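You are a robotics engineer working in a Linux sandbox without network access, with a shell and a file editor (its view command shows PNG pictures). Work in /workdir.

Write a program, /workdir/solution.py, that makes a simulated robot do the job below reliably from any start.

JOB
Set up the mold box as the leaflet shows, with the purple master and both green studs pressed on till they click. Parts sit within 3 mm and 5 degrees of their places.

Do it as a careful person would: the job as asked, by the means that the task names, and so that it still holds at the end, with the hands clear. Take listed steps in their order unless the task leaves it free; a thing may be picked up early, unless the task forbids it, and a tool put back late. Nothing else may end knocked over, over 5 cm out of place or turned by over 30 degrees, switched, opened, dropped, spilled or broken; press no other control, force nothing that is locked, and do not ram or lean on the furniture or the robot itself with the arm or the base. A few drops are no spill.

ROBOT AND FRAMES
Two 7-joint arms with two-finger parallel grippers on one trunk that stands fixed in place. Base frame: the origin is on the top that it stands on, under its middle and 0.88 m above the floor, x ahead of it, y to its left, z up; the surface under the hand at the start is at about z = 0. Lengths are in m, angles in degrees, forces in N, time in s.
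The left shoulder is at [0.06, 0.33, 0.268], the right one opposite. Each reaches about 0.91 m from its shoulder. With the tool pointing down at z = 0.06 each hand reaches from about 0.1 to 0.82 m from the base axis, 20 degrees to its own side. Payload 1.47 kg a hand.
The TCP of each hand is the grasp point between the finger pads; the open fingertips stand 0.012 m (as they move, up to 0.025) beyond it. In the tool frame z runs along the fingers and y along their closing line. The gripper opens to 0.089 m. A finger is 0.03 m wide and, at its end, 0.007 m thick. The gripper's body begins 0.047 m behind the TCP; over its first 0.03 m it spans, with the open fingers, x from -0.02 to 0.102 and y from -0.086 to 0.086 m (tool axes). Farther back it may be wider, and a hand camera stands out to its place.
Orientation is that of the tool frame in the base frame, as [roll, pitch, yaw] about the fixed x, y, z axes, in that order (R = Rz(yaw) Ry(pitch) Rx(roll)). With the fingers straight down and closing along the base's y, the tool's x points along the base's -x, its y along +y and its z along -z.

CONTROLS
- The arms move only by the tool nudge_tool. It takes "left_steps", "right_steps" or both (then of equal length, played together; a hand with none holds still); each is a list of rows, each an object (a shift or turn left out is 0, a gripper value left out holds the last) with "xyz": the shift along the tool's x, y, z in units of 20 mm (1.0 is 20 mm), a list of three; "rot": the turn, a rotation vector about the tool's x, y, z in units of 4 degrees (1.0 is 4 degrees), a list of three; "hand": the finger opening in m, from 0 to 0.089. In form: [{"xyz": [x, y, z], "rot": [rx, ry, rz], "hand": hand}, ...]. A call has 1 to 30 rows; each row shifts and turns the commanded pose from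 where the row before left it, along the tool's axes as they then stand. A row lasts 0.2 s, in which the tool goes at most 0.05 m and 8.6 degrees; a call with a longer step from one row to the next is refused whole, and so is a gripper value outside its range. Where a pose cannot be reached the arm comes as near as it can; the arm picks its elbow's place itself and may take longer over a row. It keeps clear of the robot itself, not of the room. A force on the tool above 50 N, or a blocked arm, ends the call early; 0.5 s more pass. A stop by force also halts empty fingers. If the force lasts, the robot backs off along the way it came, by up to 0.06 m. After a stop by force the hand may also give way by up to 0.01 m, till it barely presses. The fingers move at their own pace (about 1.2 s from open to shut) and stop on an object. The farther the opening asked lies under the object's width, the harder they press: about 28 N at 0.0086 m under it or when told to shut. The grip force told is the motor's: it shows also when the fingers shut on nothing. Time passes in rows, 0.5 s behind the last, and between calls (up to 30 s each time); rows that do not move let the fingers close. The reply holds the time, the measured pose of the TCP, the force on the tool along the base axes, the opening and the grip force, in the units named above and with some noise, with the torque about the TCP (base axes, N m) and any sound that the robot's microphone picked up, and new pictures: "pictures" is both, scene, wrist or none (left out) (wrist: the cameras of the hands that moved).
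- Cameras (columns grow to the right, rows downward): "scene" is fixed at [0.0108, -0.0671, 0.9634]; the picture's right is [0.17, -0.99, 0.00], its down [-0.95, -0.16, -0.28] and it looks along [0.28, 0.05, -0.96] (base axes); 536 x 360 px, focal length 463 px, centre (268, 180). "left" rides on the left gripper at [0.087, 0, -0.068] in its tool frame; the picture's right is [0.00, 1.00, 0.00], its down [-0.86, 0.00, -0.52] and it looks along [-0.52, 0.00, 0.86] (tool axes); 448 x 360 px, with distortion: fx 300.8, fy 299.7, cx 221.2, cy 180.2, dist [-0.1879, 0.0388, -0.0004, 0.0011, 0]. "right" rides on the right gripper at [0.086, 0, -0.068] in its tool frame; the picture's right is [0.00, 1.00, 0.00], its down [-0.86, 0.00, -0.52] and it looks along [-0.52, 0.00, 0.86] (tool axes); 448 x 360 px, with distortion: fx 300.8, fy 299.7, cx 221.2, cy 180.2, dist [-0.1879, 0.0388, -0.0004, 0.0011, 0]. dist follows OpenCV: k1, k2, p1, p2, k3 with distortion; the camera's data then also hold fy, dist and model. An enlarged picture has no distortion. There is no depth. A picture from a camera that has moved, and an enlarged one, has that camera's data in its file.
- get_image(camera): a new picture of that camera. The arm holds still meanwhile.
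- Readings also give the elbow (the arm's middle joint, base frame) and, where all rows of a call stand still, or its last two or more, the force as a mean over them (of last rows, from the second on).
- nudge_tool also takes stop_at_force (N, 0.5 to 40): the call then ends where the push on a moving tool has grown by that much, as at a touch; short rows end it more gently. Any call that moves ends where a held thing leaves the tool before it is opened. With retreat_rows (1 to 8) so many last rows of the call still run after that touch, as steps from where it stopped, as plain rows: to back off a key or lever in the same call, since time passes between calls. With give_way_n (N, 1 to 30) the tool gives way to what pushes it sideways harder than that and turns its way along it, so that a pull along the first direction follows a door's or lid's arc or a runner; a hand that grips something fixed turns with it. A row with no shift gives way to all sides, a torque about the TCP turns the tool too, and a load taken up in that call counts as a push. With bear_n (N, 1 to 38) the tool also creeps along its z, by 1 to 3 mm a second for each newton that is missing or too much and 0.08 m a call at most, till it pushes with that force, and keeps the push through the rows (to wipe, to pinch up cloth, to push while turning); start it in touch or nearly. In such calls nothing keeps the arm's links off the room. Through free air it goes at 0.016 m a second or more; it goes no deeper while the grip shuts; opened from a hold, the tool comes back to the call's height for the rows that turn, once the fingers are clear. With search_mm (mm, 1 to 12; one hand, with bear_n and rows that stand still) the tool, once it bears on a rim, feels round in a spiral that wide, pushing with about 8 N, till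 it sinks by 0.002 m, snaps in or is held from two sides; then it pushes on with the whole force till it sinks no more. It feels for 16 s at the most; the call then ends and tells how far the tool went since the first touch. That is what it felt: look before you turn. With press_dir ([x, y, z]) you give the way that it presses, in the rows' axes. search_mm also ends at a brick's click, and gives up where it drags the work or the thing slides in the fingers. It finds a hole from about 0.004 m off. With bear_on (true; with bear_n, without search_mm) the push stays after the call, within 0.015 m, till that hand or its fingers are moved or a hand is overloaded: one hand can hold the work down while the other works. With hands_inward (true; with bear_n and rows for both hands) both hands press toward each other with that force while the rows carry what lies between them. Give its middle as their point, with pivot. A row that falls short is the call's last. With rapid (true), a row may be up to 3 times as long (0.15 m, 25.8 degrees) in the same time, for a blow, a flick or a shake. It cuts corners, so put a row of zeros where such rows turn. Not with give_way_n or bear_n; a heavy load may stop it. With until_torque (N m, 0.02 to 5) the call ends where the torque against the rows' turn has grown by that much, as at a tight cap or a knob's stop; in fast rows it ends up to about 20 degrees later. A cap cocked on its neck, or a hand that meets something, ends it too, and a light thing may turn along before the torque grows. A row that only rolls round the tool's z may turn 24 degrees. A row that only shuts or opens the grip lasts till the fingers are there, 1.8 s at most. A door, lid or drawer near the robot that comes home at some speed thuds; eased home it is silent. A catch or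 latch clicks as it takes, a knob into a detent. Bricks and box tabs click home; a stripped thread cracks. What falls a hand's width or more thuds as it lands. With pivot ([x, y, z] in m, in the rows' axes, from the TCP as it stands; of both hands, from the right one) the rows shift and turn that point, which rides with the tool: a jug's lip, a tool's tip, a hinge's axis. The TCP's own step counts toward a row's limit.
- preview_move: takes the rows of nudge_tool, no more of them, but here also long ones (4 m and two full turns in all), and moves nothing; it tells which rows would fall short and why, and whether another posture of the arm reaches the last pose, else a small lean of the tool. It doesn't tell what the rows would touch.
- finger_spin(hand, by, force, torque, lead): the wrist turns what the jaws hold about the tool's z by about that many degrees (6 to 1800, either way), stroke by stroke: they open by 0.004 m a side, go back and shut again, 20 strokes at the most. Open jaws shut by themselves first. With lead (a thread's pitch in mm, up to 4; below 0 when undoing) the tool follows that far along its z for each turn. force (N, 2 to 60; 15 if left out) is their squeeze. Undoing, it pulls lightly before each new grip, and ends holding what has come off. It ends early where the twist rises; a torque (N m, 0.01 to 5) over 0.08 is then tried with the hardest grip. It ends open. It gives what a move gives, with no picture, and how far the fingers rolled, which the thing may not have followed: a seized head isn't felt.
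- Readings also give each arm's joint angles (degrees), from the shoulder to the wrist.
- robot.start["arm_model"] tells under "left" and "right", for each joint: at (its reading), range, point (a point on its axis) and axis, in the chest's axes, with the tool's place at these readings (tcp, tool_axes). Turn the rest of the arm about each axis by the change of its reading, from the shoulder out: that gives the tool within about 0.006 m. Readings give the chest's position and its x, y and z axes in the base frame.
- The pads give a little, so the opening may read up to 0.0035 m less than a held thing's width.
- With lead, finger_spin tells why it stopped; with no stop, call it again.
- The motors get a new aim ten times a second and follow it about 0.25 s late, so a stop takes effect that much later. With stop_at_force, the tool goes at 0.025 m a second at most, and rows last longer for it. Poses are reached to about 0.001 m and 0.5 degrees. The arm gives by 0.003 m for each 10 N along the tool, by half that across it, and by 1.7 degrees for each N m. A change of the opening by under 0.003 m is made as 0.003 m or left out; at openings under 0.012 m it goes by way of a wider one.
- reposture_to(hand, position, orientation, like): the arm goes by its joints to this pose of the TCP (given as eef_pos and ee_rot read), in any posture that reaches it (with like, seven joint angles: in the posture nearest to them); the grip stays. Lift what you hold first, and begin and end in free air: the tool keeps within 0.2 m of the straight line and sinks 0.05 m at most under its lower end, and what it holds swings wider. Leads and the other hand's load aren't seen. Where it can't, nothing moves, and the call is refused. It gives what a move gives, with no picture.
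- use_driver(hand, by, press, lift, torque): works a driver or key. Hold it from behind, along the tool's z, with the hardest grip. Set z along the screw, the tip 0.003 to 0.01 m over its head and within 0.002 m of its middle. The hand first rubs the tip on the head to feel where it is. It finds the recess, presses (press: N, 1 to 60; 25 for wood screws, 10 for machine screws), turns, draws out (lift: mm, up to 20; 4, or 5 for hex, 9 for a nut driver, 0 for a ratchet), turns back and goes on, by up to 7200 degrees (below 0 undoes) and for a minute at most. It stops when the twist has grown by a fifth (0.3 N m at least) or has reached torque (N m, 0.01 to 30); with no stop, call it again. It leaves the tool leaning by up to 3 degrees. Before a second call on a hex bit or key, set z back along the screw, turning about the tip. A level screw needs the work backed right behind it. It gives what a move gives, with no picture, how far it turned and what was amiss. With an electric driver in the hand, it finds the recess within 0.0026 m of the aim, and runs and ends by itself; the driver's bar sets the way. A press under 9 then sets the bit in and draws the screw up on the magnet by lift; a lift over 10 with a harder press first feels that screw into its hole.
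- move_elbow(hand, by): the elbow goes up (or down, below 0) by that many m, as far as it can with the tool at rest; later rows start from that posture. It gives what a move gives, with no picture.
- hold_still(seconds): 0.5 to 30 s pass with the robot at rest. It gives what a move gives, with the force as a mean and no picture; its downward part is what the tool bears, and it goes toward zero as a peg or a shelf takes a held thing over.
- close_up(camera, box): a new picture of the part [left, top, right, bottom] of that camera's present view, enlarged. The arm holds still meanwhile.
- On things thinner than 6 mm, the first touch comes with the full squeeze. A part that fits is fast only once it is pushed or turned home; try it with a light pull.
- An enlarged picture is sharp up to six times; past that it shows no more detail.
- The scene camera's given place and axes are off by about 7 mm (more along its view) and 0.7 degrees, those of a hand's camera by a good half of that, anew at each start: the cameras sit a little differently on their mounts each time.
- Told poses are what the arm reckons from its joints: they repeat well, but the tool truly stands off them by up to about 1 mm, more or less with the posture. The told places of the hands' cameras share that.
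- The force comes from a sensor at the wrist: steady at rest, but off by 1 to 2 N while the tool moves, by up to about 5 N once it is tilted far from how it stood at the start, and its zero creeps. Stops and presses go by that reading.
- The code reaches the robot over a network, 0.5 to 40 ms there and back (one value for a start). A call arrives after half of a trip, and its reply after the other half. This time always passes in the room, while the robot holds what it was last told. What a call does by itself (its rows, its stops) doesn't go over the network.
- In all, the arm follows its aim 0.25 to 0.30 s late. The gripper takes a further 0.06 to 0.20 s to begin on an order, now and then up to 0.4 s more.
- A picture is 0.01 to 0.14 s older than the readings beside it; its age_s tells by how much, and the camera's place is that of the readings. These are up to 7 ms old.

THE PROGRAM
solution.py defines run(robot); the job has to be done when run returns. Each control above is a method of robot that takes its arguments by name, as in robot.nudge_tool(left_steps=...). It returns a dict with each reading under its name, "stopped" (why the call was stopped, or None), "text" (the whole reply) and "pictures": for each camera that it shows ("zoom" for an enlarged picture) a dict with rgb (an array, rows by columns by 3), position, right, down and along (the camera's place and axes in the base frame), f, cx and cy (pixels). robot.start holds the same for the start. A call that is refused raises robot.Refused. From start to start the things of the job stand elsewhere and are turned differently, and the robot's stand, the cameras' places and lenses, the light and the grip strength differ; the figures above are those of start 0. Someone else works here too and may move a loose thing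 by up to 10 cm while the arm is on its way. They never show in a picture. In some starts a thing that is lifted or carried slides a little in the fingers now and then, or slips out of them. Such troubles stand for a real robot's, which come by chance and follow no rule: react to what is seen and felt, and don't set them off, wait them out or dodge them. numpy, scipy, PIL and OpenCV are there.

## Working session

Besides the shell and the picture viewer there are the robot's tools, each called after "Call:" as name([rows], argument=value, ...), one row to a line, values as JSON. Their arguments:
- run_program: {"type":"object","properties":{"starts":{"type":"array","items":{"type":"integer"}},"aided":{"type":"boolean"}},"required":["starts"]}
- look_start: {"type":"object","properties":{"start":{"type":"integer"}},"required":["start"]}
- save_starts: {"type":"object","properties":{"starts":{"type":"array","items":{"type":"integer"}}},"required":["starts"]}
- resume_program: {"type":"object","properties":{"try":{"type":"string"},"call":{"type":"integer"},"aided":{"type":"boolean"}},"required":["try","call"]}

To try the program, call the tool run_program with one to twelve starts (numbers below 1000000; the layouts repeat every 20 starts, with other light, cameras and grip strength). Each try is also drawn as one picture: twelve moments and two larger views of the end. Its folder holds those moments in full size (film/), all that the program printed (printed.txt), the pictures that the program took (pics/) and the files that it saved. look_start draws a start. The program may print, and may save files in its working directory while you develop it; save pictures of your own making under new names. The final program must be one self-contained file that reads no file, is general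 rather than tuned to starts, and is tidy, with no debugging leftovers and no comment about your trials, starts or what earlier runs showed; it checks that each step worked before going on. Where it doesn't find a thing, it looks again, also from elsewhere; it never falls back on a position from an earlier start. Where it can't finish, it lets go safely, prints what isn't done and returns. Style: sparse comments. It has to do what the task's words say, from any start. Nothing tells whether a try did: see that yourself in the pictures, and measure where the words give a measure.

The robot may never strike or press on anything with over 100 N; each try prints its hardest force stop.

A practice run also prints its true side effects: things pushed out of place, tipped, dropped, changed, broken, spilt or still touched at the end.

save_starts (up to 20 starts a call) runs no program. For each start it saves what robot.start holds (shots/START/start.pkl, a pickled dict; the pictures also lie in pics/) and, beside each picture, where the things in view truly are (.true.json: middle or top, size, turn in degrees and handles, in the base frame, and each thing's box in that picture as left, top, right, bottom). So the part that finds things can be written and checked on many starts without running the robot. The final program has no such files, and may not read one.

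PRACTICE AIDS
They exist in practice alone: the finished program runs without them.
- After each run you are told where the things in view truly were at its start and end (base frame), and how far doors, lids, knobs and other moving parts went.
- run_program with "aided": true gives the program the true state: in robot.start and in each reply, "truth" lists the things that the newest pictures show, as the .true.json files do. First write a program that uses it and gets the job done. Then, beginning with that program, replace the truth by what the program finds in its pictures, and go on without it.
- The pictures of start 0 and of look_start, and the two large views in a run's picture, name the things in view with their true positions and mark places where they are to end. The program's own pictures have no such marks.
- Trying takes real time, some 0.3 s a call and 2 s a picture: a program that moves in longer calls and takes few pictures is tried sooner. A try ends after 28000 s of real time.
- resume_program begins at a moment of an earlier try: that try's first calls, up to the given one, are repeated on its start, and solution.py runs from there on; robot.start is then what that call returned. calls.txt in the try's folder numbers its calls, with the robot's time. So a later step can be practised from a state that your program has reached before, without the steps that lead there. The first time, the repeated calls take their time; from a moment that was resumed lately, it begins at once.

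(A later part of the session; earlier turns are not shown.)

View /workdir/runs/020_start19/film.png

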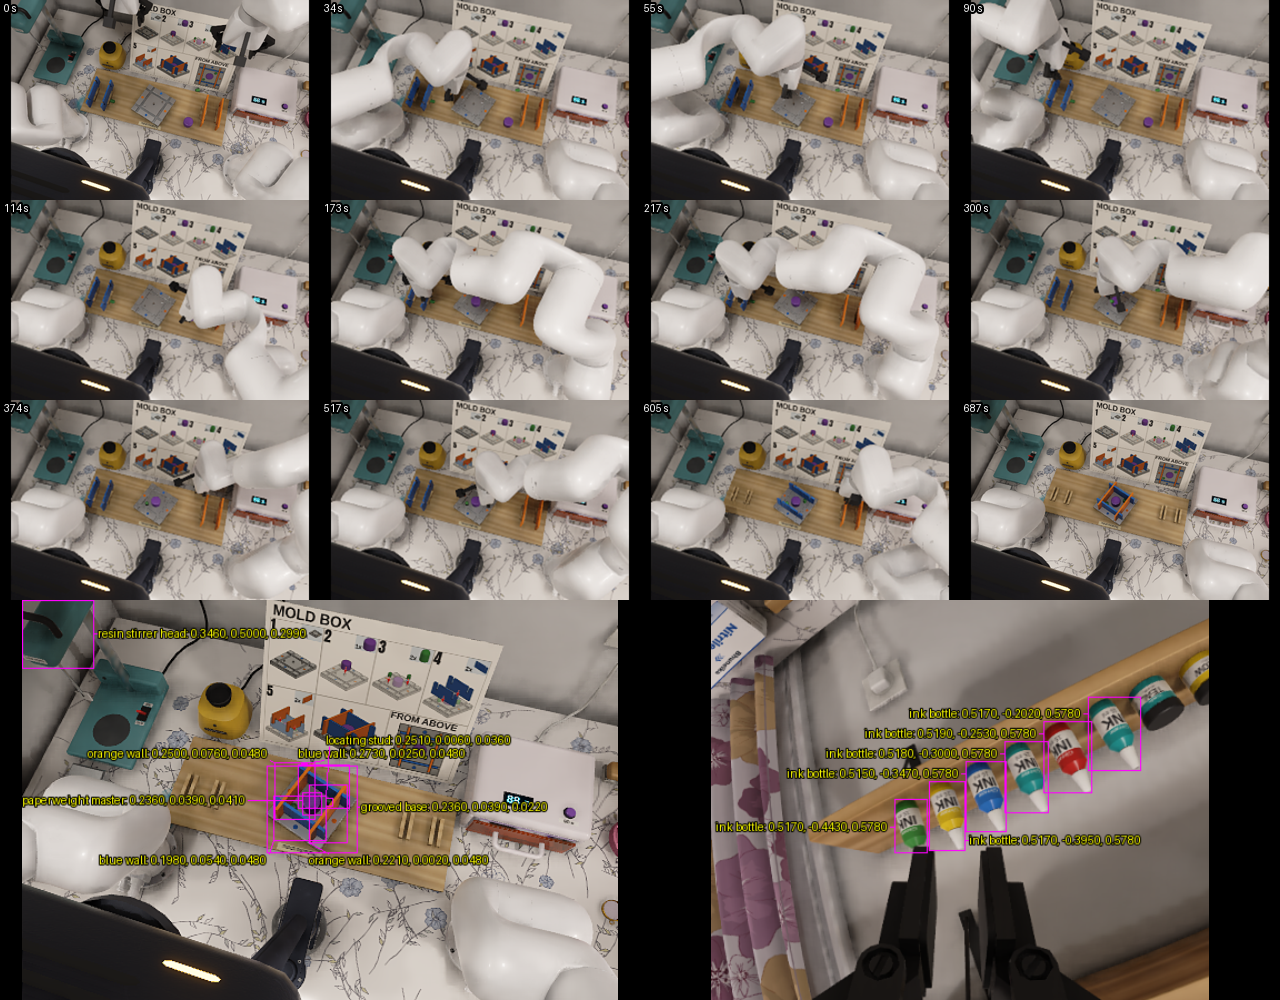

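```bash
cd /workdir/dev && wc -l src/*.py && cat src/1_geometry.py src/2_arm.py
```

```text
  255 src/1_geometry.py
  277 src/2_arm.py
  305 src/3_vision.py
  325 src/4_bench.py
  447 src/5_job.py
 1609 total
"""Sets up the mold box: master, both studs, blue walls, orange walls, in the leaflet's order."""
import contextlib
import itertools
import math

import cv2
import numpy as np
from scipy.optimize import least_squares
from scipy.sparse.csgraph import dijkstra
from scipy.spatial.transform import Rotation

BOARD_HALF = np.array([0.1, 0.29])
BOARD_TOP = 0.009
BASE_HALF = 0.066
BASE_HEIGHT = 0.018
GROOVE_DEPTH = 0.006
PIN_HEIGHT = 0.008
CLUTTER_TOP = 0.078
HALF = {'master': (0.019, 0.019, 0.014), 'stud': (0.007, 0.007, 0.009),
        'blue': (0.06, 0.003, 0.027), 'orange': (0.06, 0.003, 0.027)}
COUNT = {'master': 1, 'stud': 2, 'blue': 2, 'orange': 2}
WALLS = ('blue', 'orange')
NAMES = {'master': 'master', 'stud': 'stud', 'blue': 'blue wall', 'orange': 'orange wall'}
TIP_HEIGHT = {'master': 0.012, 'stud': 0.0025, 'blue': 0.03, 'orange': 0.03}
# Along and across a wall.
FEELING = 0.001 * np.array([(0, 0), (0, 2), (0, -2), (0, 0), (2.5, 0), (-2.5, 0), (0, 3.5), (0, -3.5), (0, 0), (5, 0), (-5, 0), (0, 0)])
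# In the base's frame: origin in the middle of its top, x toward a blue dot.
DOTS = np.array([[0.055, 0, 0], [0, 0.055, 0], [-0.055, 0, 0], [0, -0.055, 0]])
STUD_PINS = ((0.025, -0.025), (-0.025, 0.025))
CAMERA = np.array([0.087, 0, -0.068])
SIGHT_ANGLE = 24


class Setback(Exception):
    """A step went wrong and may be tried again."""


class Unreachable(Setback):
    """No safe posture or way was found; nothing has moved."""


class Slipped(Setback):
    def __init__(self, arm, part):
        super().__init__(f'the {NAMES[part.kind]} slipped out of the fingers')
        self.arm, self.part = arm, part


class GiveUp(Exception):
    """The job cannot be finished."""


def turn(axis, degrees):
    return Rotation.from_euler(axis, degrees, degrees=True).as_matrix()


def pose(p=(0, 0, 0), R=np.eye(3)):
    T = np.eye(4)
    T[:3, :3], T[:3, 3] = R, p
    return T


def level(x, y, z, yaw=0.0):
    return pose((x, y, z), turn('z', yaw))


PLAN = ([('master', level(0, 0, HALF['master'][2]))] + [('stud', level(x, y, HALF['stud'][2])) for x, y in STUD_PINS]
        + [('blue', level(x, 0, HALF['blue'][2] - GROOVE_DEPTH, 90)) for x in (0.04, -0.04)]
        + [('orange', level(0, y, HALF['orange'][2] - GROOVE_DEPTH)) for y in (0.04, -0.04)])


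def nudged(values):
    return pose(values[:3], Rotation.from_rotvec(values[3:]).as_matrix())


def moved(T, shift):
    return pose(T[:3, 3] + shift, T[:3, :3])


def at_height(T, z):
    return pose((T[0, 3], T[1, 3], z), T[:3, :3])


def carry(T, points):
    return np.asarray(points) @ T[:3, :3].T + T[:3, 3]


def azimuth(v):
    return math.degrees(math.atan2(v[1], v[0]))


def angle_between(a, b):
    return math.degrees(math.atan2(np.linalg.norm(np.cross(a, b)), np.dot(a, b)))


def tilt_of(T):
    return angle_between(T[:3, 2], (0, 0, 1))


def wrap(degrees, period=360):
    return (degrees + period / 2) % period - period / 2


def tool_at(point, heading, tilt=0.0, offset=(0, 0, 0)):
    """Tool pose that has `offset` at `point`; the camera faces `heading` and rises with `tilt`."""
    R = turn('z', heading + 180) @ turn('y', tilt) @ np.diag([-1.0, 1.0, -1.0])
    return pose(np.asarray(point) - R @ offset, R)


def tip_reach(opening):
    return -0.0299 + math.sqrt(0.055 ** 2 - (opening / 2 - 0.009) ** 2)


def finger_spheres(opening):
    tip, side, rows = tip_reach(opening), opening / 2, []
    for back, r, n in ((0.0035, 0.0035, 5), (0.011, 0.005, 4), (0.02, 0.006, 3), (0.03, 0.007, 3), (0.04, 0.009, 2)):
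        rows += [(x, side + r, tip - back, r) for x in np.linspace(r - 0.015, 0.015 - r, n)]
    for x in (-0.007, 0.007):
        rows += [(x, side + 0.013, tip - 0.048, 0.012), (x, side + 0.024, tip - 0.061, 0.013),
                 (x, 0.6 * side + 0.035, -0.065, 0.016)]
    return np.vstack([rows, np.multiply(rows, [1, -1, 1, 1])])


BODY_SPHERES = np.array([[0, 0.022, -0.077, 0.031], [0, -0.022, -0.077, 0.031], [0, 0, -0.115, 0.048],
                         [-0.035, 0, -0.1, 0.028], [0.088, 0, -0.075, 0.028], [0.055, 0, -0.1, 0.025]])


def solid(T, half, rounding=0.0):
    return T, np.array(half, float), rounding


def block(frame, x, y, z):
    low, high = np.transpose([x, y, z])
    return solid(frame @ pose((low + high) / 2), (high - low) / 2)


def post(x, y, top, radius):
    return solid(pose((x, y, top / 2)), (radius, radius, top / 2), radius)


def distance(solids, points):
    """Signed distance from each point to the nearest of some boxes with rounded upright edges."""
    if not solids:
        return np.ones(points.shape[:-1])
    frames, half, rounding = (np.array(column) for column in zip(*solids))
    axes = frames[:, :3, :3]
    local = (points.reshape(-1, 3) @ np.hstack(axes)).reshape(-1, len(solids), 3)
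    q = np.abs(local - np.einsum('sj,sjk->sk', frames[:, :3, 3], axes)) - half
    x, y, z = q[..., 0] + rounding, q[..., 1] + rounding, q[..., 2]
    side = np.hypot(np.maximum(x, 0), np.maximum(y, 0)) + np.minimum(np.maximum(x, y), 0) - rounding
    d = np.hypot(np.maximum(side, 0), np.maximum(z, 0)) + np.minimum(np.maximum(side, z), 0)
    return d.min(1).reshape(points.shape[:-1])


def sphere_gap(solids, spheres, T=np.eye(4)):
    return np.min(distance(solids, carry(T, spheres[:, :3])) - spheres[:, 3])


STAND = [post(0, 0, 1.2, 0.03), post(0, 0, 0.07, 0.057), block(pose(), (0, 0.062), (-0.022, 0.022), (0, 0.125)),
         block(pose(), (-0.1, 0.1), (-0.13, 0.13), (0.78, 1.2)), post(0.06, 0.33, 0.25, 0.066), post(0.06, -0.33, 0.25, 0.066)]


def room_solids(board):
    """Keep-out zones for the leaflet, the machines and the walls round the board."""
    here = pose((board[0, 3], board[1, 3], 0))
    leaflet = here @ pose((0.121, -0.07, 0), turn('y', 36))
    return [block(leaflet, (0, 0.2), (-0.235, 0.235), (0, 0.335)),
            solid(here @ pose((0.183, 0.22, 0)), (0.073, 0.077, 0.072), 0.045),
            solid(here @ pose((0.183, 0.22, 0)), (0.046, 0.05, 0.096), 0.035),
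            block(here, (0.04, 0.27), (-0.58, -0.297), (0, 0.103)),
            block(here, (0.005, 0.1), (-0.5, -0.36), (0, 0.04)),
            block(here, (0.0, 0.3), (0.35, 0.6), (0, 0.05)),
            block(here, (0.03, 0.3), (0.38, 0.6), (0, 0.395)),
            block(here, (0.225, 1), (-2, 2), (0.42, 2)),
            block(here, (-1, 1), (0.522, 1), (-1, 2)), block(here, (0.385, 1), (-2, 2), (-1, 2))]


def outline_points(kind):
    """Points whose convex hull is the part, about its middle, with z toward its top."""
    x, y, z = HALF[kind]
    if kind in WALLS:
        bevel = 0.002
        return np.array([(i * a, j * y, h) for i in (-1, 1) for j in (-1, 1) for a, h in ((x, -z), (x, z - bevel), (x - bevel, z))])
    edge = 0.005
    arc = np.linspace(0, np.pi / 2, 7)
    rings = [(x, -z)] + list(zip(x - edge + edge * np.cos(arc), z - edge + edge * np.sin(arc)))
    around = np.linspace(0, 2 * np.pi, 40, endpoint=False)
    return np.array([(r * math.cos(a), r * math.sin(a), h) for r, h in rings for a in around])


OUTLINES = {kind: outline_points(kind) for kind in HALF}


class Part:
    def __init__(self, kind, T):
        self.kind, self.T, self.seat, self.drift = kind, T, None, 0.0

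    @property
    def p(self):
        return self.T[:3, 3]

    @property
    def bottom(self):
        return carry(self.T, OUTLINES[self.kind])[:, 2].min()

    @property
    def upright(self):
        return tilt_of(self.T) < (15 if self.kind in WALLS else 8)

    def sit(self, base, seat, drift=0.0):
        """Counts the part as in its seat, off by `drift` along its groove."""
        self.T, self.seat, self.drift = base @ seat @ pose((drift, 0, 0)), seat, drift

    def solid(self):
        return solid(self.T, HALF[self.kind], 0 if self.kind in WALLS else HALF[self.kind][0])

    def spheres(self, T):
        if self.kind in WALLS:
            return np.array([(*carry(T, (x, 0, z)), 0.009) for x in np.linspace(-0.053, 0.053, 6) for z in (-0.02, 0.02)])
        return np.array([(*T[:3, 3], 1.15 * max(HALF[self.kind]))])


def footing(part):
    """How far the part is from resting on the table, the board, the base or the seated master."""
    top = BOARD_TOP + BASE_HEIGHT
    return min((z - part.bottom for z in (0, BOARD_TOP, top, top + 2 * HALF['master'][2])), key=abs)


def squared(R, axis, wanted):
    """R after the least turn that brings `axis` onto `wanted`."""
    return Rotation.align_vectors([wanted], [axis])[0].as_matrix() @ R


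def settled(part):
    """A measured pose, with the tilt and height that the part's support leaves it."""
    R = part.T[:3, :3]
    for axis in R.T[1:] if part.kind in WALLS else R.T[2:]:
        if abs(axis[2]) > 0.988:
            R = squared(R, axis, (0, 0, axis[2]))
        elif abs(axis[2]) < 0.15 and part.kind not in WALLS:
            R = squared(R, axis, axis * (1, 1, 0))
    miss = footing(Part(part.kind, pose(part.p, R)))
    return pose(part.p + (0, 0, miss if abs(miss) < 0.003 else 0), R)


def between_pads(kind, T, opening):
    """A part's pose in the tool's frame once the pads have centred and squared it."""
    R = T[:3, :3]
    axis = R[:, 1] if kind in WALLS and opening < 0.012 else R[:, 2]
    if kind not in WALLS:
        R = squared(R, axis, axis * ((0, 1, 0) if abs(axis[1]) > 0.7 else (1, 0, 1)))
    elif opening < 0.012 or abs(axis[1]) > 0.99:
        R = squared(R, axis, axis * (0, 1, 0))
    return pose(T[:3, 3] * (1, 0, 1), R)


def spin(axis, angles):
    K = np.cross(np.eye(3), axis)
    return np.eye(3) + np.sin(angles)[:, None, None] * K + (1 - np.cos(angles))[:, None, None] * (K @ K)


class Chain:
    """Kinematics of one arm, for many postures at once."""
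    PLAIN = np.radians([[-110, -96, -120, 20, -136, -2, -180], [150, 90, 120, 182, 136, 165, 180]])

    def __init__(self, model, chest):
        self.at = np.radians(model['at'])
        low, high = np.radians(model['range']).T
        self.low, self.high = np.maximum(low, self.PLAIN[0]), np.minimum(high, self.PLAIN[1])
        self.points = carry(chest, model['point'])
        self.axes = np.array(model['axis']) @ chest[:3, :3].T
        self.axes /= np.linalg.norm(self.axes, axis=1, keepdims=True)
        self.tool = chest @ pose(model['tcp'], Rotation.from_matrix(np.transpose(model['tool_axes'])).as_matrix())

    def forward(self, q):
        R, t = np.eye(3)[None], np.zeros((len(q), 3))
        points, axes = np.empty((2, len(q), 7, 3))
        for i in range(7):
            points[:, i], axes[:, i] = R @ self.points[i] + t, R @ self.axes[i]
            R = R @ spin(self.axes[i], q[:, i] - self.at[i])
            t = points[:, i] - R @ self.points[i]
        T = np.tile(np.eye(4), (len(q), 1, 1))
        T[:, :3, :3], T[:, :3, 3] = R, t
        return points, axes, T @ self.tool

    def solve(self, q, goal, rounds):
        """Postures near q that reach the goals, and how freely the tool can move there (below 0: not reached)."""
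        for _ in range(rounds):
            points, axes, T = self.forward(q)
            twist = Rotation.from_matrix(goal[:, :3, :3] @ T[:, :3, :3].transpose(0, 2, 1)).as_rotvec()
            error = np.hstack([goal[:, :3, 3] - T[:, :3, 3], 0.2 * twist])
            J = np.concatenate([np.cross(axes, T[:, None, :3, 3] - points), 0.2 * axes], 2)
            gram = J.transpose(0, 2, 1) @ J
            step = (J @ np.linalg.solve(gram + 1e-4 * np.eye(6), error[..., None]))[..., 0]
            q = q + step / np.maximum(1, np.abs(step).max(1, keepdims=True) / 0.5)
        ease = np.sqrt(np.abs(np.linalg.eigvalsh(gram)[:, 0]))
        return q, np.where(np.linalg.norm(error, axis=1) < 5e-4, ease, -1)

    def margin(self, q):
        return np.degrees(np.minimum(q - self.low, self.high - q).min(1))

    def spheres(self, q, tool_spheres):
        """Centres and radii of spheres that cover the arm: five at the shoulder, ten more, then the tool's."""
        P, A, T = self.forward(q)
        shoulder, elbow, wrist = P[:, 1], P[:, 3], P[:, 4]
        along = A[:, 4] * np.sign(np.sum(A[:, 4] * (wrist - elbow), 1, keepdims=True))
        links = [(shoulder + d * A[:, 1], 0.062) for d in (-0.04, 0.04)]
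        links += [(shoulder + t * (P[:, 2] - shoulder), 0.062) for t in (0, 0.33, 0.66, 1)]
        links += [(elbow, 0.078), ((elbow + wrist - 0.2 * along) / 2, 0.062), (wrist, 0.062)]
        links += [(wrist - d * along, 0.052) for d in (0.2, 0.135, 0.07)]
        links += [(T[:, :3, 3] - d * T[:, :3, 2], 0.05) for d in (0.16, 0.2, 0.245)]
        tool = tool_spheres[:, :3] @ T[:, :3, :3].transpose(0, 2, 1) + T[:, None, :3, 3]
        centres = np.concatenate([np.stack([c for c, _ in links], 1), tool], 1)
        return centres, np.r_[[r for _, r in links], tool_spheres[:, 3]]


class Link:
    """The line to the robot; keeps the newest readings and counts the parts heard to click home."""

    def __init__(self, robot):
        self.robot, self.readings, self.clicks = robot, robot.start, 0

    def call(self, name, **arguments):
        try:
            reply = getattr(self.robot, name)(**arguments)
        except self.robot.Refused as refusal:
            raise Unreachable(f'{name} was refused: {refusal}') from None
        if 'left_eef_pos' in reply:
            self.readings = reply
        heard = str(reply.get('heard'))
        self.clicks += heard.count('snap') - heard.count('pop')
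        return reply


class Arm:
    SEEDS = np.radians([[-30, -50, -60, 70, -120, 10, -170], [110, 50, 60, 165, 120, 110, 170]])
    EFFORT = np.array([1.1, 1.4, 1.1, 1.1, 0.8, 0.8, 0.25])
    REST = np.radians([0, -40, 0, 80, 0, 100, -150])

    def __init__(self, link, side):
        start = link.readings
        chest = pose(start['chest position'], Rotation.from_matrix(np.transpose(start['chest axes'])).as_matrix())
        self.link, self.side, self.chain = link, side, Chain(start['arm_model'][side], chest)
        self.aim = self.pose
        self.mount, self.gains, self.calibrated = pose(), None, False
        self.held, self.in_hand = None, None
        self.other = None
        self.random = np.random.default_rng(1)

    def reading(self, name):
        return self.link.readings[f'{self.side}_{name}']

    @property
    def pose(self):
        return pose(self.reading('eef_pos'), turn('xyz', self.reading('ee_rot')))

    @property
    def joints(self):
        return np.radians(self.reading('joint angles'))

    @property
    def opening(self):
        return self.reading('grip_width')

    def command(self, name, **arguments):
        reply = self.link.call(name, **arguments)
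        if self.held and ('left the tool' in (reply['stopped'] or '') or self.opening < 0.002):
            part, self.held, self.aim = self.held, None, self.pose
            raise Slipped(self, part)
        return reply

    def nudge(self, rows, **options):
        return self.command('nudge_tool', **{f'{self.side}_steps': rows}, **options)

    def tool_spheres(self, opening=None):
        rows = [BODY_SPHERES, finger_spheres(self.opening if opening is None else opening)]
        if self.held:
            sag = 0.012 if self.held.kind in WALLS else 0
            rows.append(self.held.spheres(moved(self.in_hand, (0, 0, sag))))
        return np.vstack(rows)

    def clearance(self, q, solids, tool_spheres, other_q):
        centres, radii = self.chain.spheres(q, tool_spheres)
        others, other_radii = self.other.chain.spheres(other_q[None], self.other.tool_spheres()[::3])
        room = distance(solids, centres[:, 4:]) - radii[4:]
        across = np.linalg.norm(centres[:, :, None] - others[0], axis=-1) - radii[:, None] - other_radii - 0.016
        own = np.linalg.norm(centres[:, 12:, None] - centres[:, None, :5], axis=-1) - radii[12:, None] - radii[:5]
        return np.minimum.reduce([room.min(1), across.min((1, 2)), own.min((1, 2))])

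    def postures(self, paths, solids, other_q, tries=14):
        """For each path of tool poses, the best posture to begin it in and that posture's merit."""
        goals = np.repeat(np.array(paths), tries, 0)
        seeds = self.random.uniform(*self.SEEDS, (len(goals), 7))
        seeds[::tries] = self.joints
        first, _ = self.chain.solve(seeds, goals[:, 0], 25)
        middle = (self.chain.low + self.chain.high) / 2
        q = first = (first - middle + np.pi) % (2 * np.pi) - np.pi + middle
        gap, margin, ease = np.full((3, len(q)), [[0.035], [25.0], [0.06]])
        for i in range(goals.shape[1]):
            q, freedom = self.chain.solve(q, goals[:, i], 6)
            gap = np.minimum(gap, self.clearance(q, solids, BODY_SPHERES, other_q))
            margin, ease = np.minimum(margin, self.chain.margin(q)), np.minimum(ease, freedom)
        merit = gap / 0.035 + margin / 50 + ease / 0.12 - 0.15 * np.linalg.norm((first - self.joints) * self.EFFORT, axis=1)
        merit -= 0.5 * np.maximum(0, np.abs(first[:, 2]) - 1.2) + 0.5 * np.maximum(0, np.abs(first[:, 0] - 0.7) - 1.3)
        merit = np.where((gap > 0.003) & (margin > 4) & (ease > 0.015), merit, -np.inf).reshape(len(paths), tries)
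        best = merit.argmax(1) + tries * np.arange(len(paths))
        return first[best], merit.max(1)

    def route(self, goal, solids):
        """Postures to pass through, from a lazily checked random road map."""
        start, tool_spheres = self.joints, self.tool_spheres()

        def gap(q):
            return self.clearance(q, solids, tool_spheres, self.other.joints)

        need = min(0.015, gap(np.array([start, goal])).min() - 0.003)
        between = np.linspace(start, goal, 5).repeat(4, 0)
        higher = self.chain.forward(between)[2]
        higher[:, 2, 3] = np.maximum(higher[:, 2, 3], higher[[0, -1], 2, 3].min()) + np.tile([0.012, 0.03, 0.07, 0.14], 5)
        raised = self.chain.solve(between, higher, 8)[0]
        for count, spread in ((0, 0), (60, 0.25), (120, 0.5), (200, 0.9)):
            nodes = start + self.random.random((count, 1)) * (goal - start) + self.random.normal(0, spread, (count, 7))
            nodes = np.vstack([raised, nodes])
            nodes = np.vstack([start, goal, nodes[(self.chain.margin(nodes) > 6) & (gap(nodes) > need + 0.004)]])
            cost = np.linalg.norm((nodes[:, None] - nodes) * self.EFFORT, axis=-1) + 0.15
            checked = set()
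            for _ in range(150):
                before = dijkstra(cost, indices=1, return_predecessors=True)[1]
                if before[0] < 0:
                    break
                way = [0]
                while way[-1] != 1:
                    way.append(before[way[-1]])
                for a, b in zip(way, way[1:]):
                    steps = 3 + int(np.abs(nodes[a] - nodes[b]).max() / 0.06)
                    if (a, b) not in checked and gap(np.linspace(nodes[a], nodes[b], steps)).min() < need:
                        cost[a, b] = cost[b, a] = np.inf
                        break
                    checked.add((a, b))
                else:
                    return nodes[way]
        raise Unreachable(f'no free way for the {self.side} arm')

    def travel(self, goal, solids, T=None):
        way = self.route(goal, solids)
        stops = []
        for a, b in zip(way, way[1:]):
            legs = 1 + int(np.max(np.abs(b - a) / np.radians([45, 35, 45, 45, 70, 60, 130])))
            stops += list(np.linspace(a, b, legs + 1)[1:])
        poses = self.chain.forward(np.array(stops))[2]
        if T is not None:
            poses[-1] = T
        for q, target in zip(stops, poses):
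            angles = Rotation.from_matrix(target[:3, :3]).as_euler('xyz', degrees=True)
            reply = self.command('reposture_to', hand=self.side, position=target[:3, 3].tolist(),
                                 orientation=angles.tolist(), like=np.degrees(q).tolist())
            self.aim = self.pose if reply['stopped'] else target
            if reply['stopped'] or np.abs(self.joints - q).max() > 0.6:
                raise Setback(f"the {self.side} arm did not get there: {reply['stopped']}")

    def preview(self, path):
        """Asks the robot whether it could follow some straight moves from here."""
        shifts = np.diff([T[:3, 3] for T in (self.aim, *path)], axis=0) @ self.aim[:3, :3]
        rows = [{'xyz': (shift / 0.04).tolist()} for shift in shifts.repeat(2, 0)]
        if rows and 'fall short' in self.link.call('preview_move', **{f'{self.side}_steps': rows})['text']:
            raise Unreachable(f'the {self.side} hand would fall short')

    def slide(self, T, step=0.03, stop=None):
        """Straight move. With `stop` it ends at a touch of that force, and tells whether it did."""
        while True:
            start = self.aim
            shift = T[:3, 3] - start[:3, 3]
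            twist = Rotation.from_matrix(start[:3, :3].T @ T[:3, :3]).as_rotvec()
            count = max(1, math.ceil(np.linalg.norm(shift) / step), math.ceil(np.linalg.norm(twist) / 0.12))
            rows, aim = [], start
            for _ in range(min(count, 30)):
                local = aim[:3, :3].T @ shift / count
                rows.append({'xyz': (local / 0.02).tolist(), 'rot': (np.degrees(twist) / count / 4).tolist()})
                aim = aim @ nudged(np.r_[local, twist / count])
            reply = self.nudge(rows, stop_at_force=stop) if stop else self.nudge(rows)
            self.aim = aim
            if reply['stopped']:
                if not stop or 'force' not in reply['stopped']:
                    self.aim = self.pose
                    raise Setback(f"the {self.side} hand was stopped: {reply['stopped']}")
                done = (self.pose[:3, 3] - start[:3, 3]) @ shift / max(shift @ shift, 1e-9)
                self.aim = moved(aim, start[:3, 3] + done * shift - aim[:3, 3])
                return True
            if count <= 30:
                return False

    def go(self, T, step=0.03, stop=None):
        """Straight move that has to arrive."""
        touched = self.slide(T, step, stop)
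        miss = T[:3, 3] - self.pose[:3, 3]
        if not touched and 0.0015 < np.linalg.norm(miss) < 0.015:
            self.aim = moved(self.aim, -miss)
            touched = self.slide(T, step, stop)
        if touched or np.linalg.norm(T[:3, 3] - self.pose[:3, 3]) > 0.004:
            raise Setback(f'the {self.side} hand ' + ('met something on its way' if touched else 'fell short'))

    def rise(self, z, step=0.03):
        if self.aim[2, 3] < z:
            self.slide(at_height(self.aim, z), step)

    def grip(self, opening):
        self.nudge([{'hand': opening}])

    def feel_for_hole(self):
        down = -self.aim[2, :3]
        self.nudge([{'xyz': [0, 0, 0]}] * 3, bear_n=8, search_mm=5, press_dir=down.tolist())
        self.aim = pose(self.pose[:3, 3], self.aim[:3, :3])

    def look(self, point=None, radius=None):
        """A picture of the hand's camera; with a point, enlarged round it."""
        if point is None:
            picture = self.link.call('get_image', camera=self.side)['pictures'][self.side]
        else:
            lens = self.link.robot.start['pictures'][self.side]
            height, width = lens['rgb'].shape[:2]
            eye = self.pose @ pose(CAMERA, turn('y', -31.2) @ turn('z', 90)) @ self.mount
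            local = carry(np.linalg.inv(eye), point)
            u, v = Lens(lens).pixels(local[None])[0]
            half_v = np.clip(lens['f'] * radius / local[2], height / 12, height / 2)
            half_u = half_v * width / height
            u, v = np.clip(u, half_u, width - half_u), np.clip(v, half_v, height - half_v)
            box = [int(round(x)) for x in (u - half_u, v - half_v, u + half_u, v + half_v)]
            picture = self.link.call('close_up', camera=self.side, box=box)['pictures']['zoom']
        if self.gains is None:
            self.gains = white_balance(picture['rgb'])
        return View(picture, self)
```

```bash
cd /workdir/dev && cat src/3_vision.py
```

```text
def white_balance(rgb):
    """Channel gains that make the table cloth grey."""
    pixels = cv2.blur(rgb, (3, 3)).reshape(-1, 3) + 1.0
    gains = np.ones(3)
    for limit in (0.3, 0.15, 0.1):
        shown = pixels * gains
        top = shown.max(1)
        pale = (1 - shown.min(1) / top < limit) & (top > np.median(top)) & (pixels.max(1) < 250)
        if pale.sum() > 500:
            white = np.median(pixels[pale] / pixels[pale].mean(1, keepdims=True), 0)
            gains = 1 / white
    return gains


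def colour_mask(rgb, kind):
    r, g, b = np.moveaxis(np.log(rgb + 4), -1, 0)
    red, blue = r - g, b - g
    if kind == 'master':
        return (red + 0.55 * blue > 0.22) & (blue > 0.25 * red - 0.14) & (red > 0.12)
    if kind == 'stud':
        return (red + 0.5 * blue < -0.27) & (blue < 0.25 * red)
    if kind == 'blue':
        return (blue - 0.2 * red > 0.28) & (red < 0.02)
    if kind == 'orange':
        sheen = (rgb[..., 0] > 180) & (rgb[..., 0] - rgb[..., 1] > 46) & (blue < 0)
        return sheen | (blue + 0.7 * np.maximum(red - 0.5, 0) < -0.64) & (red > 0.33)
    return (red > 0.1) & (red < 0.5) & (blue < -0.15) & (blue > -0.7)


class Lens:
    def __init__(self, picture):
        f = picture['f']
        self.K = np.array([[f, 0, picture['cx'] - 0.5], [0, picture.get('fy', f), picture['cy'] - 0.5], [0, 0, 1]])
        self.dist = np.array(picture.get('dist', np.zeros(5)), float)

    def pixels(self, local):
        k1, k2, p1, p2, k3 = self.dist
        x, y = np.moveaxis(local[..., :2] / np.maximum(local[..., 2:], 1e-3), -1, 0)
        rr = x * x + y * y
        radial = 1 + rr * (k1 + rr * (k2 + rr * k3))
        bent = np.stack([x * radial + 2 * p1 * x * y + p2 * (rr + 2 * x * x),
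                         y * radial + 2 * p2 * x * y + p1 * (rr + 2 * y * y)], -1)
        return bent * self.K[[0, 1], [0, 1]] + self.K[:2, 2]

    def rays(self, pixels):
        enough = (cv2.TERM_CRITERIA_COUNT, 20, 0)
        flat = cv2.undistortPointsIter(np.reshape(pixels, (-1, 1, 2)).astype(float), self.K, self.dist, None, None, enough)
        return np.c_[flat[:, 0], np.ones(len(flat))]


class View:
    """A hand camera's picture with its place in the room."""

    def __init__(self, picture, arm):
        self.arm, self.lens, self.tool = arm, Lens(picture), arm.pose
        self.rgb = cv2.GaussianBlur((picture['rgb'] * arm.gains).astype(np.float32), (0, 0), 0.7)
        self.rgb *= 200 / np.percentile(self.rgb.max(-1), 90)
        axes = np.transpose([picture['right'], picture['down'], picture['along']])
        self.told = pose(picture['position'], Rotation.from_matrix(axes).as_matrix())
        free = np.zeros(self.rgb.shape[:2], np.uint8)
        free[3:-3, 3:-3] = 1
        spheres = finger_spheres(arm.opening)
        local = carry(np.linalg.inv(self.T) @ self.tool, spheres[:, :3])
        for (u, v), size in zip(self.lens.pixels(local), self.lens.K[0, 0] * (spheres[:, 3] + 0.002) / local[:, 2]):
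            cv2.circle(free, (int(np.clip(u, -9e3, 9e3)), int(np.clip(v, -9e3, 9e3))), int(size), 0, -1)
        self.free = free > 0

    @property
    def T(self):
        return self.told @ self.arm.mount

    @property
    def eye(self):
        return self.T[:3, 3]

    def pixels(self, points):
        return self.lens.pixels(carry(np.linalg.inv(self.T), points))

    def on_plane(self, pixels, z):
        rays = self.lens.rays(pixels) @ self.T[:3, :3].T
        return self.eye + rays * ((z - self.eye[2]) / np.minimum(rays[:, 2], -1e-3))[:, None]

    def lacks(self, part, others):
        """Whether the part's place is in plain sight and shows nothing of its colour."""
        corners = self.pixels(carry(part.T, OUTLINES[part.kind]))
        left, top = np.maximum(corners.min(0) - 4, 0).astype(int)
        right, bottom = np.maximum(corners.max(0) + 5, 0).astype(int)
        window = np.s_[top:bottom, left:right]
        free = self.free[window]
        if not free.size or free.mean() < 0.97 or sight_gap(self.eye, part.p[None], others)[0] < 0.003:
            return False
        return colour_mask(self.rgb[window], part.kind).mean() < 0.03

    def cover(self, part, scale):
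        """The pixels that a part, enlarged about its middle, takes up."""
        corners, blank = self.pixels(carry(part.T, scale * OUTLINES[part.kind])), np.zeros(self.free.shape, np.uint8)
        return cv2.fillConvexPoly(blank, cv2.convexHull(corners.astype(np.int32)), 1) if np.abs(corners).max() < 3000 else blank

    def share_on(self, outline, parts, scale):
        """The share of an outline that lies on some parts."""
        cover = sum((self.cover(part, scale) for part in parts), np.zeros(self.free.shape, np.uint8))
        u, v = outline.astype(int).T
        return np.mean(cv2.dilate(cover, np.ones((11, 11)))[v, u] > 0)

    def blank_out(self, part):
        """Greys a part out, so that it cannot merge with another of its colour."""
        cover = self.cover(part, 1.12)
        self.rgb[cover > 0] = 128
        self.free &= cv2.dilate(cover, np.ones((7, 7))) == 0

    def hole_shade(self, part):
        """How bright the middle of a round part's upper end is, against the ring about it."""
        up = part.T[:3, 2] * np.sign(part.T[2, 2])
        circle = np.array([(math.cos(a), math.sin(a), 0) for a in np.arange(0, 6.2, 0.26)])
        middle, ring = (self.pixels(part.p + HALF[part.kind][2] * up + r * circle).astype(np.float32)[None]
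                        for r in (0.0015, HALF[part.kind][0] * 0.3 + 0.0033))
        grey = self.rgb.max(-1)
        return np.median(cv2.remap(grey, middle, None, cv2.INTER_LINEAR)) / np.median(cv2.remap(grey, ring, None, cv2.INTER_LINEAR) + 1)

    def colour_share(self, kind, points):
        where = self.pixels(points).astype(np.float32)[None]
        return colour_mask(cv2.remap(self.rgb, where, None, cv2.INTER_LINEAR), kind).mean()

    def shows_inverted(self, part):
        """Above 0 where the hole or the slots are seen at the other end than the part's pose has them."""
        if part.kind not in WALLS:
            return (0.72 - self.hole_shade(part)) * np.sign(part.T[2, 2])
        slots = np.array([(x, 0, z) for x in (-0.04, 0.04) for z in np.linspace(0.008, 0.022, 8)])
        upper, lower = (self.colour_share(part.kind, carry(part.T, slots * side)) for side in (1, -1))
        return upper - lower if part.kind == 'blue' else lower - upper

    def from_above(self, centre, half, cell):
        """The picture laid onto the level plane through `centre`; rows run along x."""
        x, y = (centre[i] + np.arange(-half[i], half[i], cell) for i in (0, 1))
        grid = np.stack(np.broadcast_arrays(x[:, None], y[None], centre[2]), -1)
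        where = np.clip(self.pixels(grid), -10, 9e3).astype(np.float32)
        seen = cv2.remap(self.free.astype(np.uint8), where, None, cv2.INTER_NEAREST) > 0
        return cv2.remap(self.rgb, where, None, cv2.INTER_LINEAR), seen, grid

    def blobs(self, kind, z):
        """Patches of a part's colour as (place at height z, area in square metres, outline in pixels)."""
        mask = cv2.morphologyEx(colour_mask(self.rgb, kind).astype(np.uint8), cv2.MORPH_OPEN, np.ones((2, 2), np.uint8))
        found = []
        for contour in cv2.findContours(mask, cv2.RETR_EXTERNAL, cv2.CHAIN_APPROX_NONE)[0]:
            moments = cv2.moments(cv2.convexHull(contour))
            if moments['m00'] > 12:
                place = self.on_plane([moments['m10'] / moments['m00'], moments['m01'] / moments['m00']], z)[0]
                scale = carry(np.linalg.inv(self.T), place)[2] / self.lens.K[0, 0]
                found.append((place, moments['m00'] * scale ** 2, contour[:, 0] - 0.5))
        return found

    def tangents(self, outline, place, others):
        """Planes (normal, offset, spread) through the camera that touch an outline where nothing hides it."""
        rays = self.lens.rays(outline)
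        angles = np.radians(np.arange(3, 360, 7.5))
        ways = np.c_[np.cos(angles), np.sin(angles)]
        reach = ways @ rays[:, :2].T
        touch = reach.argmax(1)
        normals = np.c_[ways, -reach.max(1)] @ self.T[:3, :3].T
        normals /= np.linalg.norm(normals, axis=1, keepdims=True)
        u, v = np.round(outline[touch]).astype(int).T
        sights = rays[touch] @ self.T[:3, :3].T
        ends = self.eye + sights * (sights @ (place - self.eye) / np.sum(sights ** 2, 1))[:, None]
        usable = self.free[v, u] & (sight_gap(self.eye, ends, others) > 0.0015)
        pixel = np.linalg.norm(ends - self.eye, axis=1) / self.lens.K[0, 0]
        return np.c_[normals, normals @ self.eye + 0.9 * pixel, np.maximum(0.0004, pixel)][usable]


def sight_gap(eye, points, solids):
    """How near the lines of sight to some points pass the solids."""
    back = eye - points
    back /= np.linalg.norm(back, axis=1, keepdims=True)
    samples = points[:, None] + np.arange(0.006, 0.11, 0.003)[:, None] * back[:, None]
    return distance(solids, samples).min(1)


def fit_outline(kind, planes, place, slack):
    """Fits a pose place(x) to tangent planes; `slack` is the spread allowed for each x. Gives the pose and its misfit."""
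    slack = np.array(slack)
    start = place(0 * slack)
    if kind in WALLS and len(slack) == 3 and tilt_of(start) < 15:
        # A standing wall's foot is hidden or tinted by what it stands in.
        corners = carry(start, OUTLINES[kind])
        planes = planes[corners[(planes[:, :3] @ corners.T).argmax(1), 2] > start[2, 3]]
        if len(planes) < 6:
            return start, np.inf

    def misses(x):
        T = place(x * slack)
        return ((planes[:, :3] @ carry(T, OUTLINES[kind]).T).max(1) - planes[:, 3]) / planes[:, 4]

    x = np.zeros(len(slack))
    for loss in ('soft_l1', 'cauchy'):
        x = least_squares(lambda x: np.r_[misses(x), x], x, loss=loss, max_nfev=40).x
    return place(x * slack), float(np.mean(np.log1p(misses(x) ** 2)))


def fit_free(kind, planes, centre, starts):
    """Best free pose of a part, from several starting orientations."""
    slack = (0.03, 0.03, 0.015, 60, 60, 30)[:6 if kind in WALLS else 5]
    fits = [fit_outline(kind, planes, lambda x, R=R: pose(centre + x[:3], R @ turn('xyz'[:len(x) - 3], x[3:])), slack)
            for R in starts]
    return min(fits, key=lambda fit: fit[1] + 80 * min(0.004, abs(footing(Part(kind, fit[0])))))


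def fit_wall(kind, view, outline, place):
    """Pose of a wall that stands on the board, else a rough one of a wall that has fallen."""
    ground = view.on_plane(outline, place[2])[:, :2]
    _, spread, axes = np.linalg.svd(ground - ground.mean(0), full_matrices=False)
    along, planes = azimuth(axes[0]), view.tangents(outline, place, [])
    if len(planes) < 40 or not 0.03 < spread[0] / math.sqrt(len(ground)) < 0.065:
        return None
    T, misfit = fit_outline(kind, planes, lambda x: level(place[0] + x[0], place[1] + x[1], place[2], along + x[2]), (0.02, 0.02, 20))
    return T if misfit < 1.0 else pose(place, turn('xz', (90, along)))


def fit_board(views, otherwise=None):
    """Pose of the rectangle that covers the most wood."""
    cell, centre, half = 0.003, (0.27, 0.03, BOARD_TOP), (0.3, 0.55)
    layers = [view.from_above(centre, half, cell) for view in views]
    wood = sum(np.where(colour_mask(rgb, 'wood'), 1.0, -0.3) * seen for rgb, seen, _ in layers).astype(np.float32)
    middle, best = (half[1] / cell, half[0] / cell), (0, None)
    for yaw in np.arange(-20, 20.1, 0.5):
        M = cv2.getRotationMatrix2D(middle, -yaw, 1)
        cover = cv2.blur(cv2.warpAffine(wood, M, wood.shape[::-1]), tuple(int(round(2 * h / cell)) for h in BOARD_HALF[::-1]))
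        row, column = np.unravel_index(cover.argmax(), cover.shape)
        if cover[row, column] > best[0]:
            x, y = turn('z', yaw)[:2, :2] @ [row * cell - half[0], column * cell - half[1]] + centre[:2]
            best = cover[row, column], level(x, y, 0, yaw)
    return best[1] if best[0] > 0.25 else otherwise


def find_dots(view, centre, half):
    """The base's coloured dots near a point, as (0 for blue or 1 for orange, place, pixel)."""
    cell = 0.0005
    rgb, seen, grid = view.from_above(centre, (half, half), cell)
    blueness = (rgb[..., 2] - rgb[..., 0]) / (rgb.max(-1) + 10)
    radius = np.hypot(*np.mgrid[-18:19, -18:19]) * cell
    disc, ring = radius < 0.0038, (radius > 0.0068) & (radius < 0.009)

    def mean(image, kernel):
        return cv2.filter2D(image, -1, (kernel / kernel.sum()).astype(np.float32))

    around = mean(blueness, ring)
    unrest = np.sqrt(np.maximum(mean(blueness ** 2, ring) - around ** 2, 0))
    plain = (np.abs(around) < 0.22) & (cv2.erode(seen.astype(np.uint8), (radius < 0.0065).astype(np.uint8)) > 0)
    dots = []
    for colour, sign in enumerate((1, -1)):
        contrast = sign * (mean(blueness, disc) - around)
        score = np.where(plain, contrast - 1.5 * unrest, 0)
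        for row, column in np.argwhere((score > 0.08) & (score == cv2.dilate(score, np.ones((21, 21))))):
            if min(row, column, len(score) - 1 - row, len(score) - 1 - column) < 18:
                continue
            window = np.s_[row - 18:row + 19, column - 18:column + 19]
            share = sign * (blueness[window] - around[row, column]) / contrast[row, column]
            weight = np.clip(2 * share - 0.5, 0, 1) * (radius < 0.0072)
            r, g, b = rgb[window][disc].mean(0)
            if 0.72 < weight.sum() * cell ** 2 / (np.pi * 0.005 ** 2) < 1.4 and min(r, b) * 0.95 < g < max(r, b):
                place = np.average(grid[window].reshape(-1, 3), 0, weight.ravel())
                dots.append((colour, place, view.pixels(place)))
    return dots


def match_dots(dots, prior):
    """The base pose that explains the most dots, and {dot index: pixel}. One or two only count near the prior."""
    def matches(T, within):
        return {k: pixel for k, spot in enumerate(carry(T, DOTS)) for colour, place, pixel in dots
                if colour == k % 2 and np.linalg.norm(place - spot) < within}

    best = (1.0, prior, None if prior is None else matches(prior, 0.005))
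    for (i, a), (j, b) in itertools.permutations(itertools.product(range(4), dots), 2):
        seen, known = b[1] - a[1], DOTS[j] - DOTS[i]
        if i >= j or (i % 2, j % 2) != (a[0], b[0]) or abs(np.linalg.norm(seen) / np.linalg.norm(known) - 1) > 0.12:
            continue
        R = turn('z', azimuth(seen) - azimuth(known))
        T = pose((a[1] + b[1] - R @ (DOTS[i] + DOTS[j])) / 2, R)
        matched = matches(T, 0.008)
        score = len(matched) - (1.5 if prior is None else min(1.5, np.linalg.norm(T[:2, 3] - prior[:2, 3]) / 0.012))
        if prior is not None and abs(wrap(azimuth(R[:, 0]) - azimuth(prior[:3, 0]))) > 90:
            continue
        if score > best[0]:
            best = score, T, matched
    return best[1:]


def fit_base(sightings, guess, mount=None):
    """Base pose from dots seen in some views; with a mount, the camera's true seat on the hand is fitted too."""
    slack = np.r_[0.05, 0.05, 0.002 if mount is None else 0.0003, 30, 0.003, 0.003, 0.007, [0.008] * 3]

    def unpack(x):
        x = x * slack[:len(x)]
        return guess @ level(*x[:4]), None if mount is None else nudged(x[4:])

    def misses(x):
        base, seat = unpack(x)
        errors = []
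        for view, matched in sightings:
            eye = view.T if seat is None else view.told @ seat
            local = carry(np.linalg.inv(eye) @ base, DOTS[list(matched)])
            off = view.lens.pixels(local) - list(matched.values())
            errors.append((off * local[:, 2:] / view.lens.K[0, 0]).ravel())
        return np.concatenate(errors)

    x = least_squares(lambda x: np.r_[np.arcsinh(misses(x) / 0.0003), x], np.zeros(4 if mount is None else 10)).x
    return *unpack(x), np.sqrt(np.mean(misses(x) ** 2))
```

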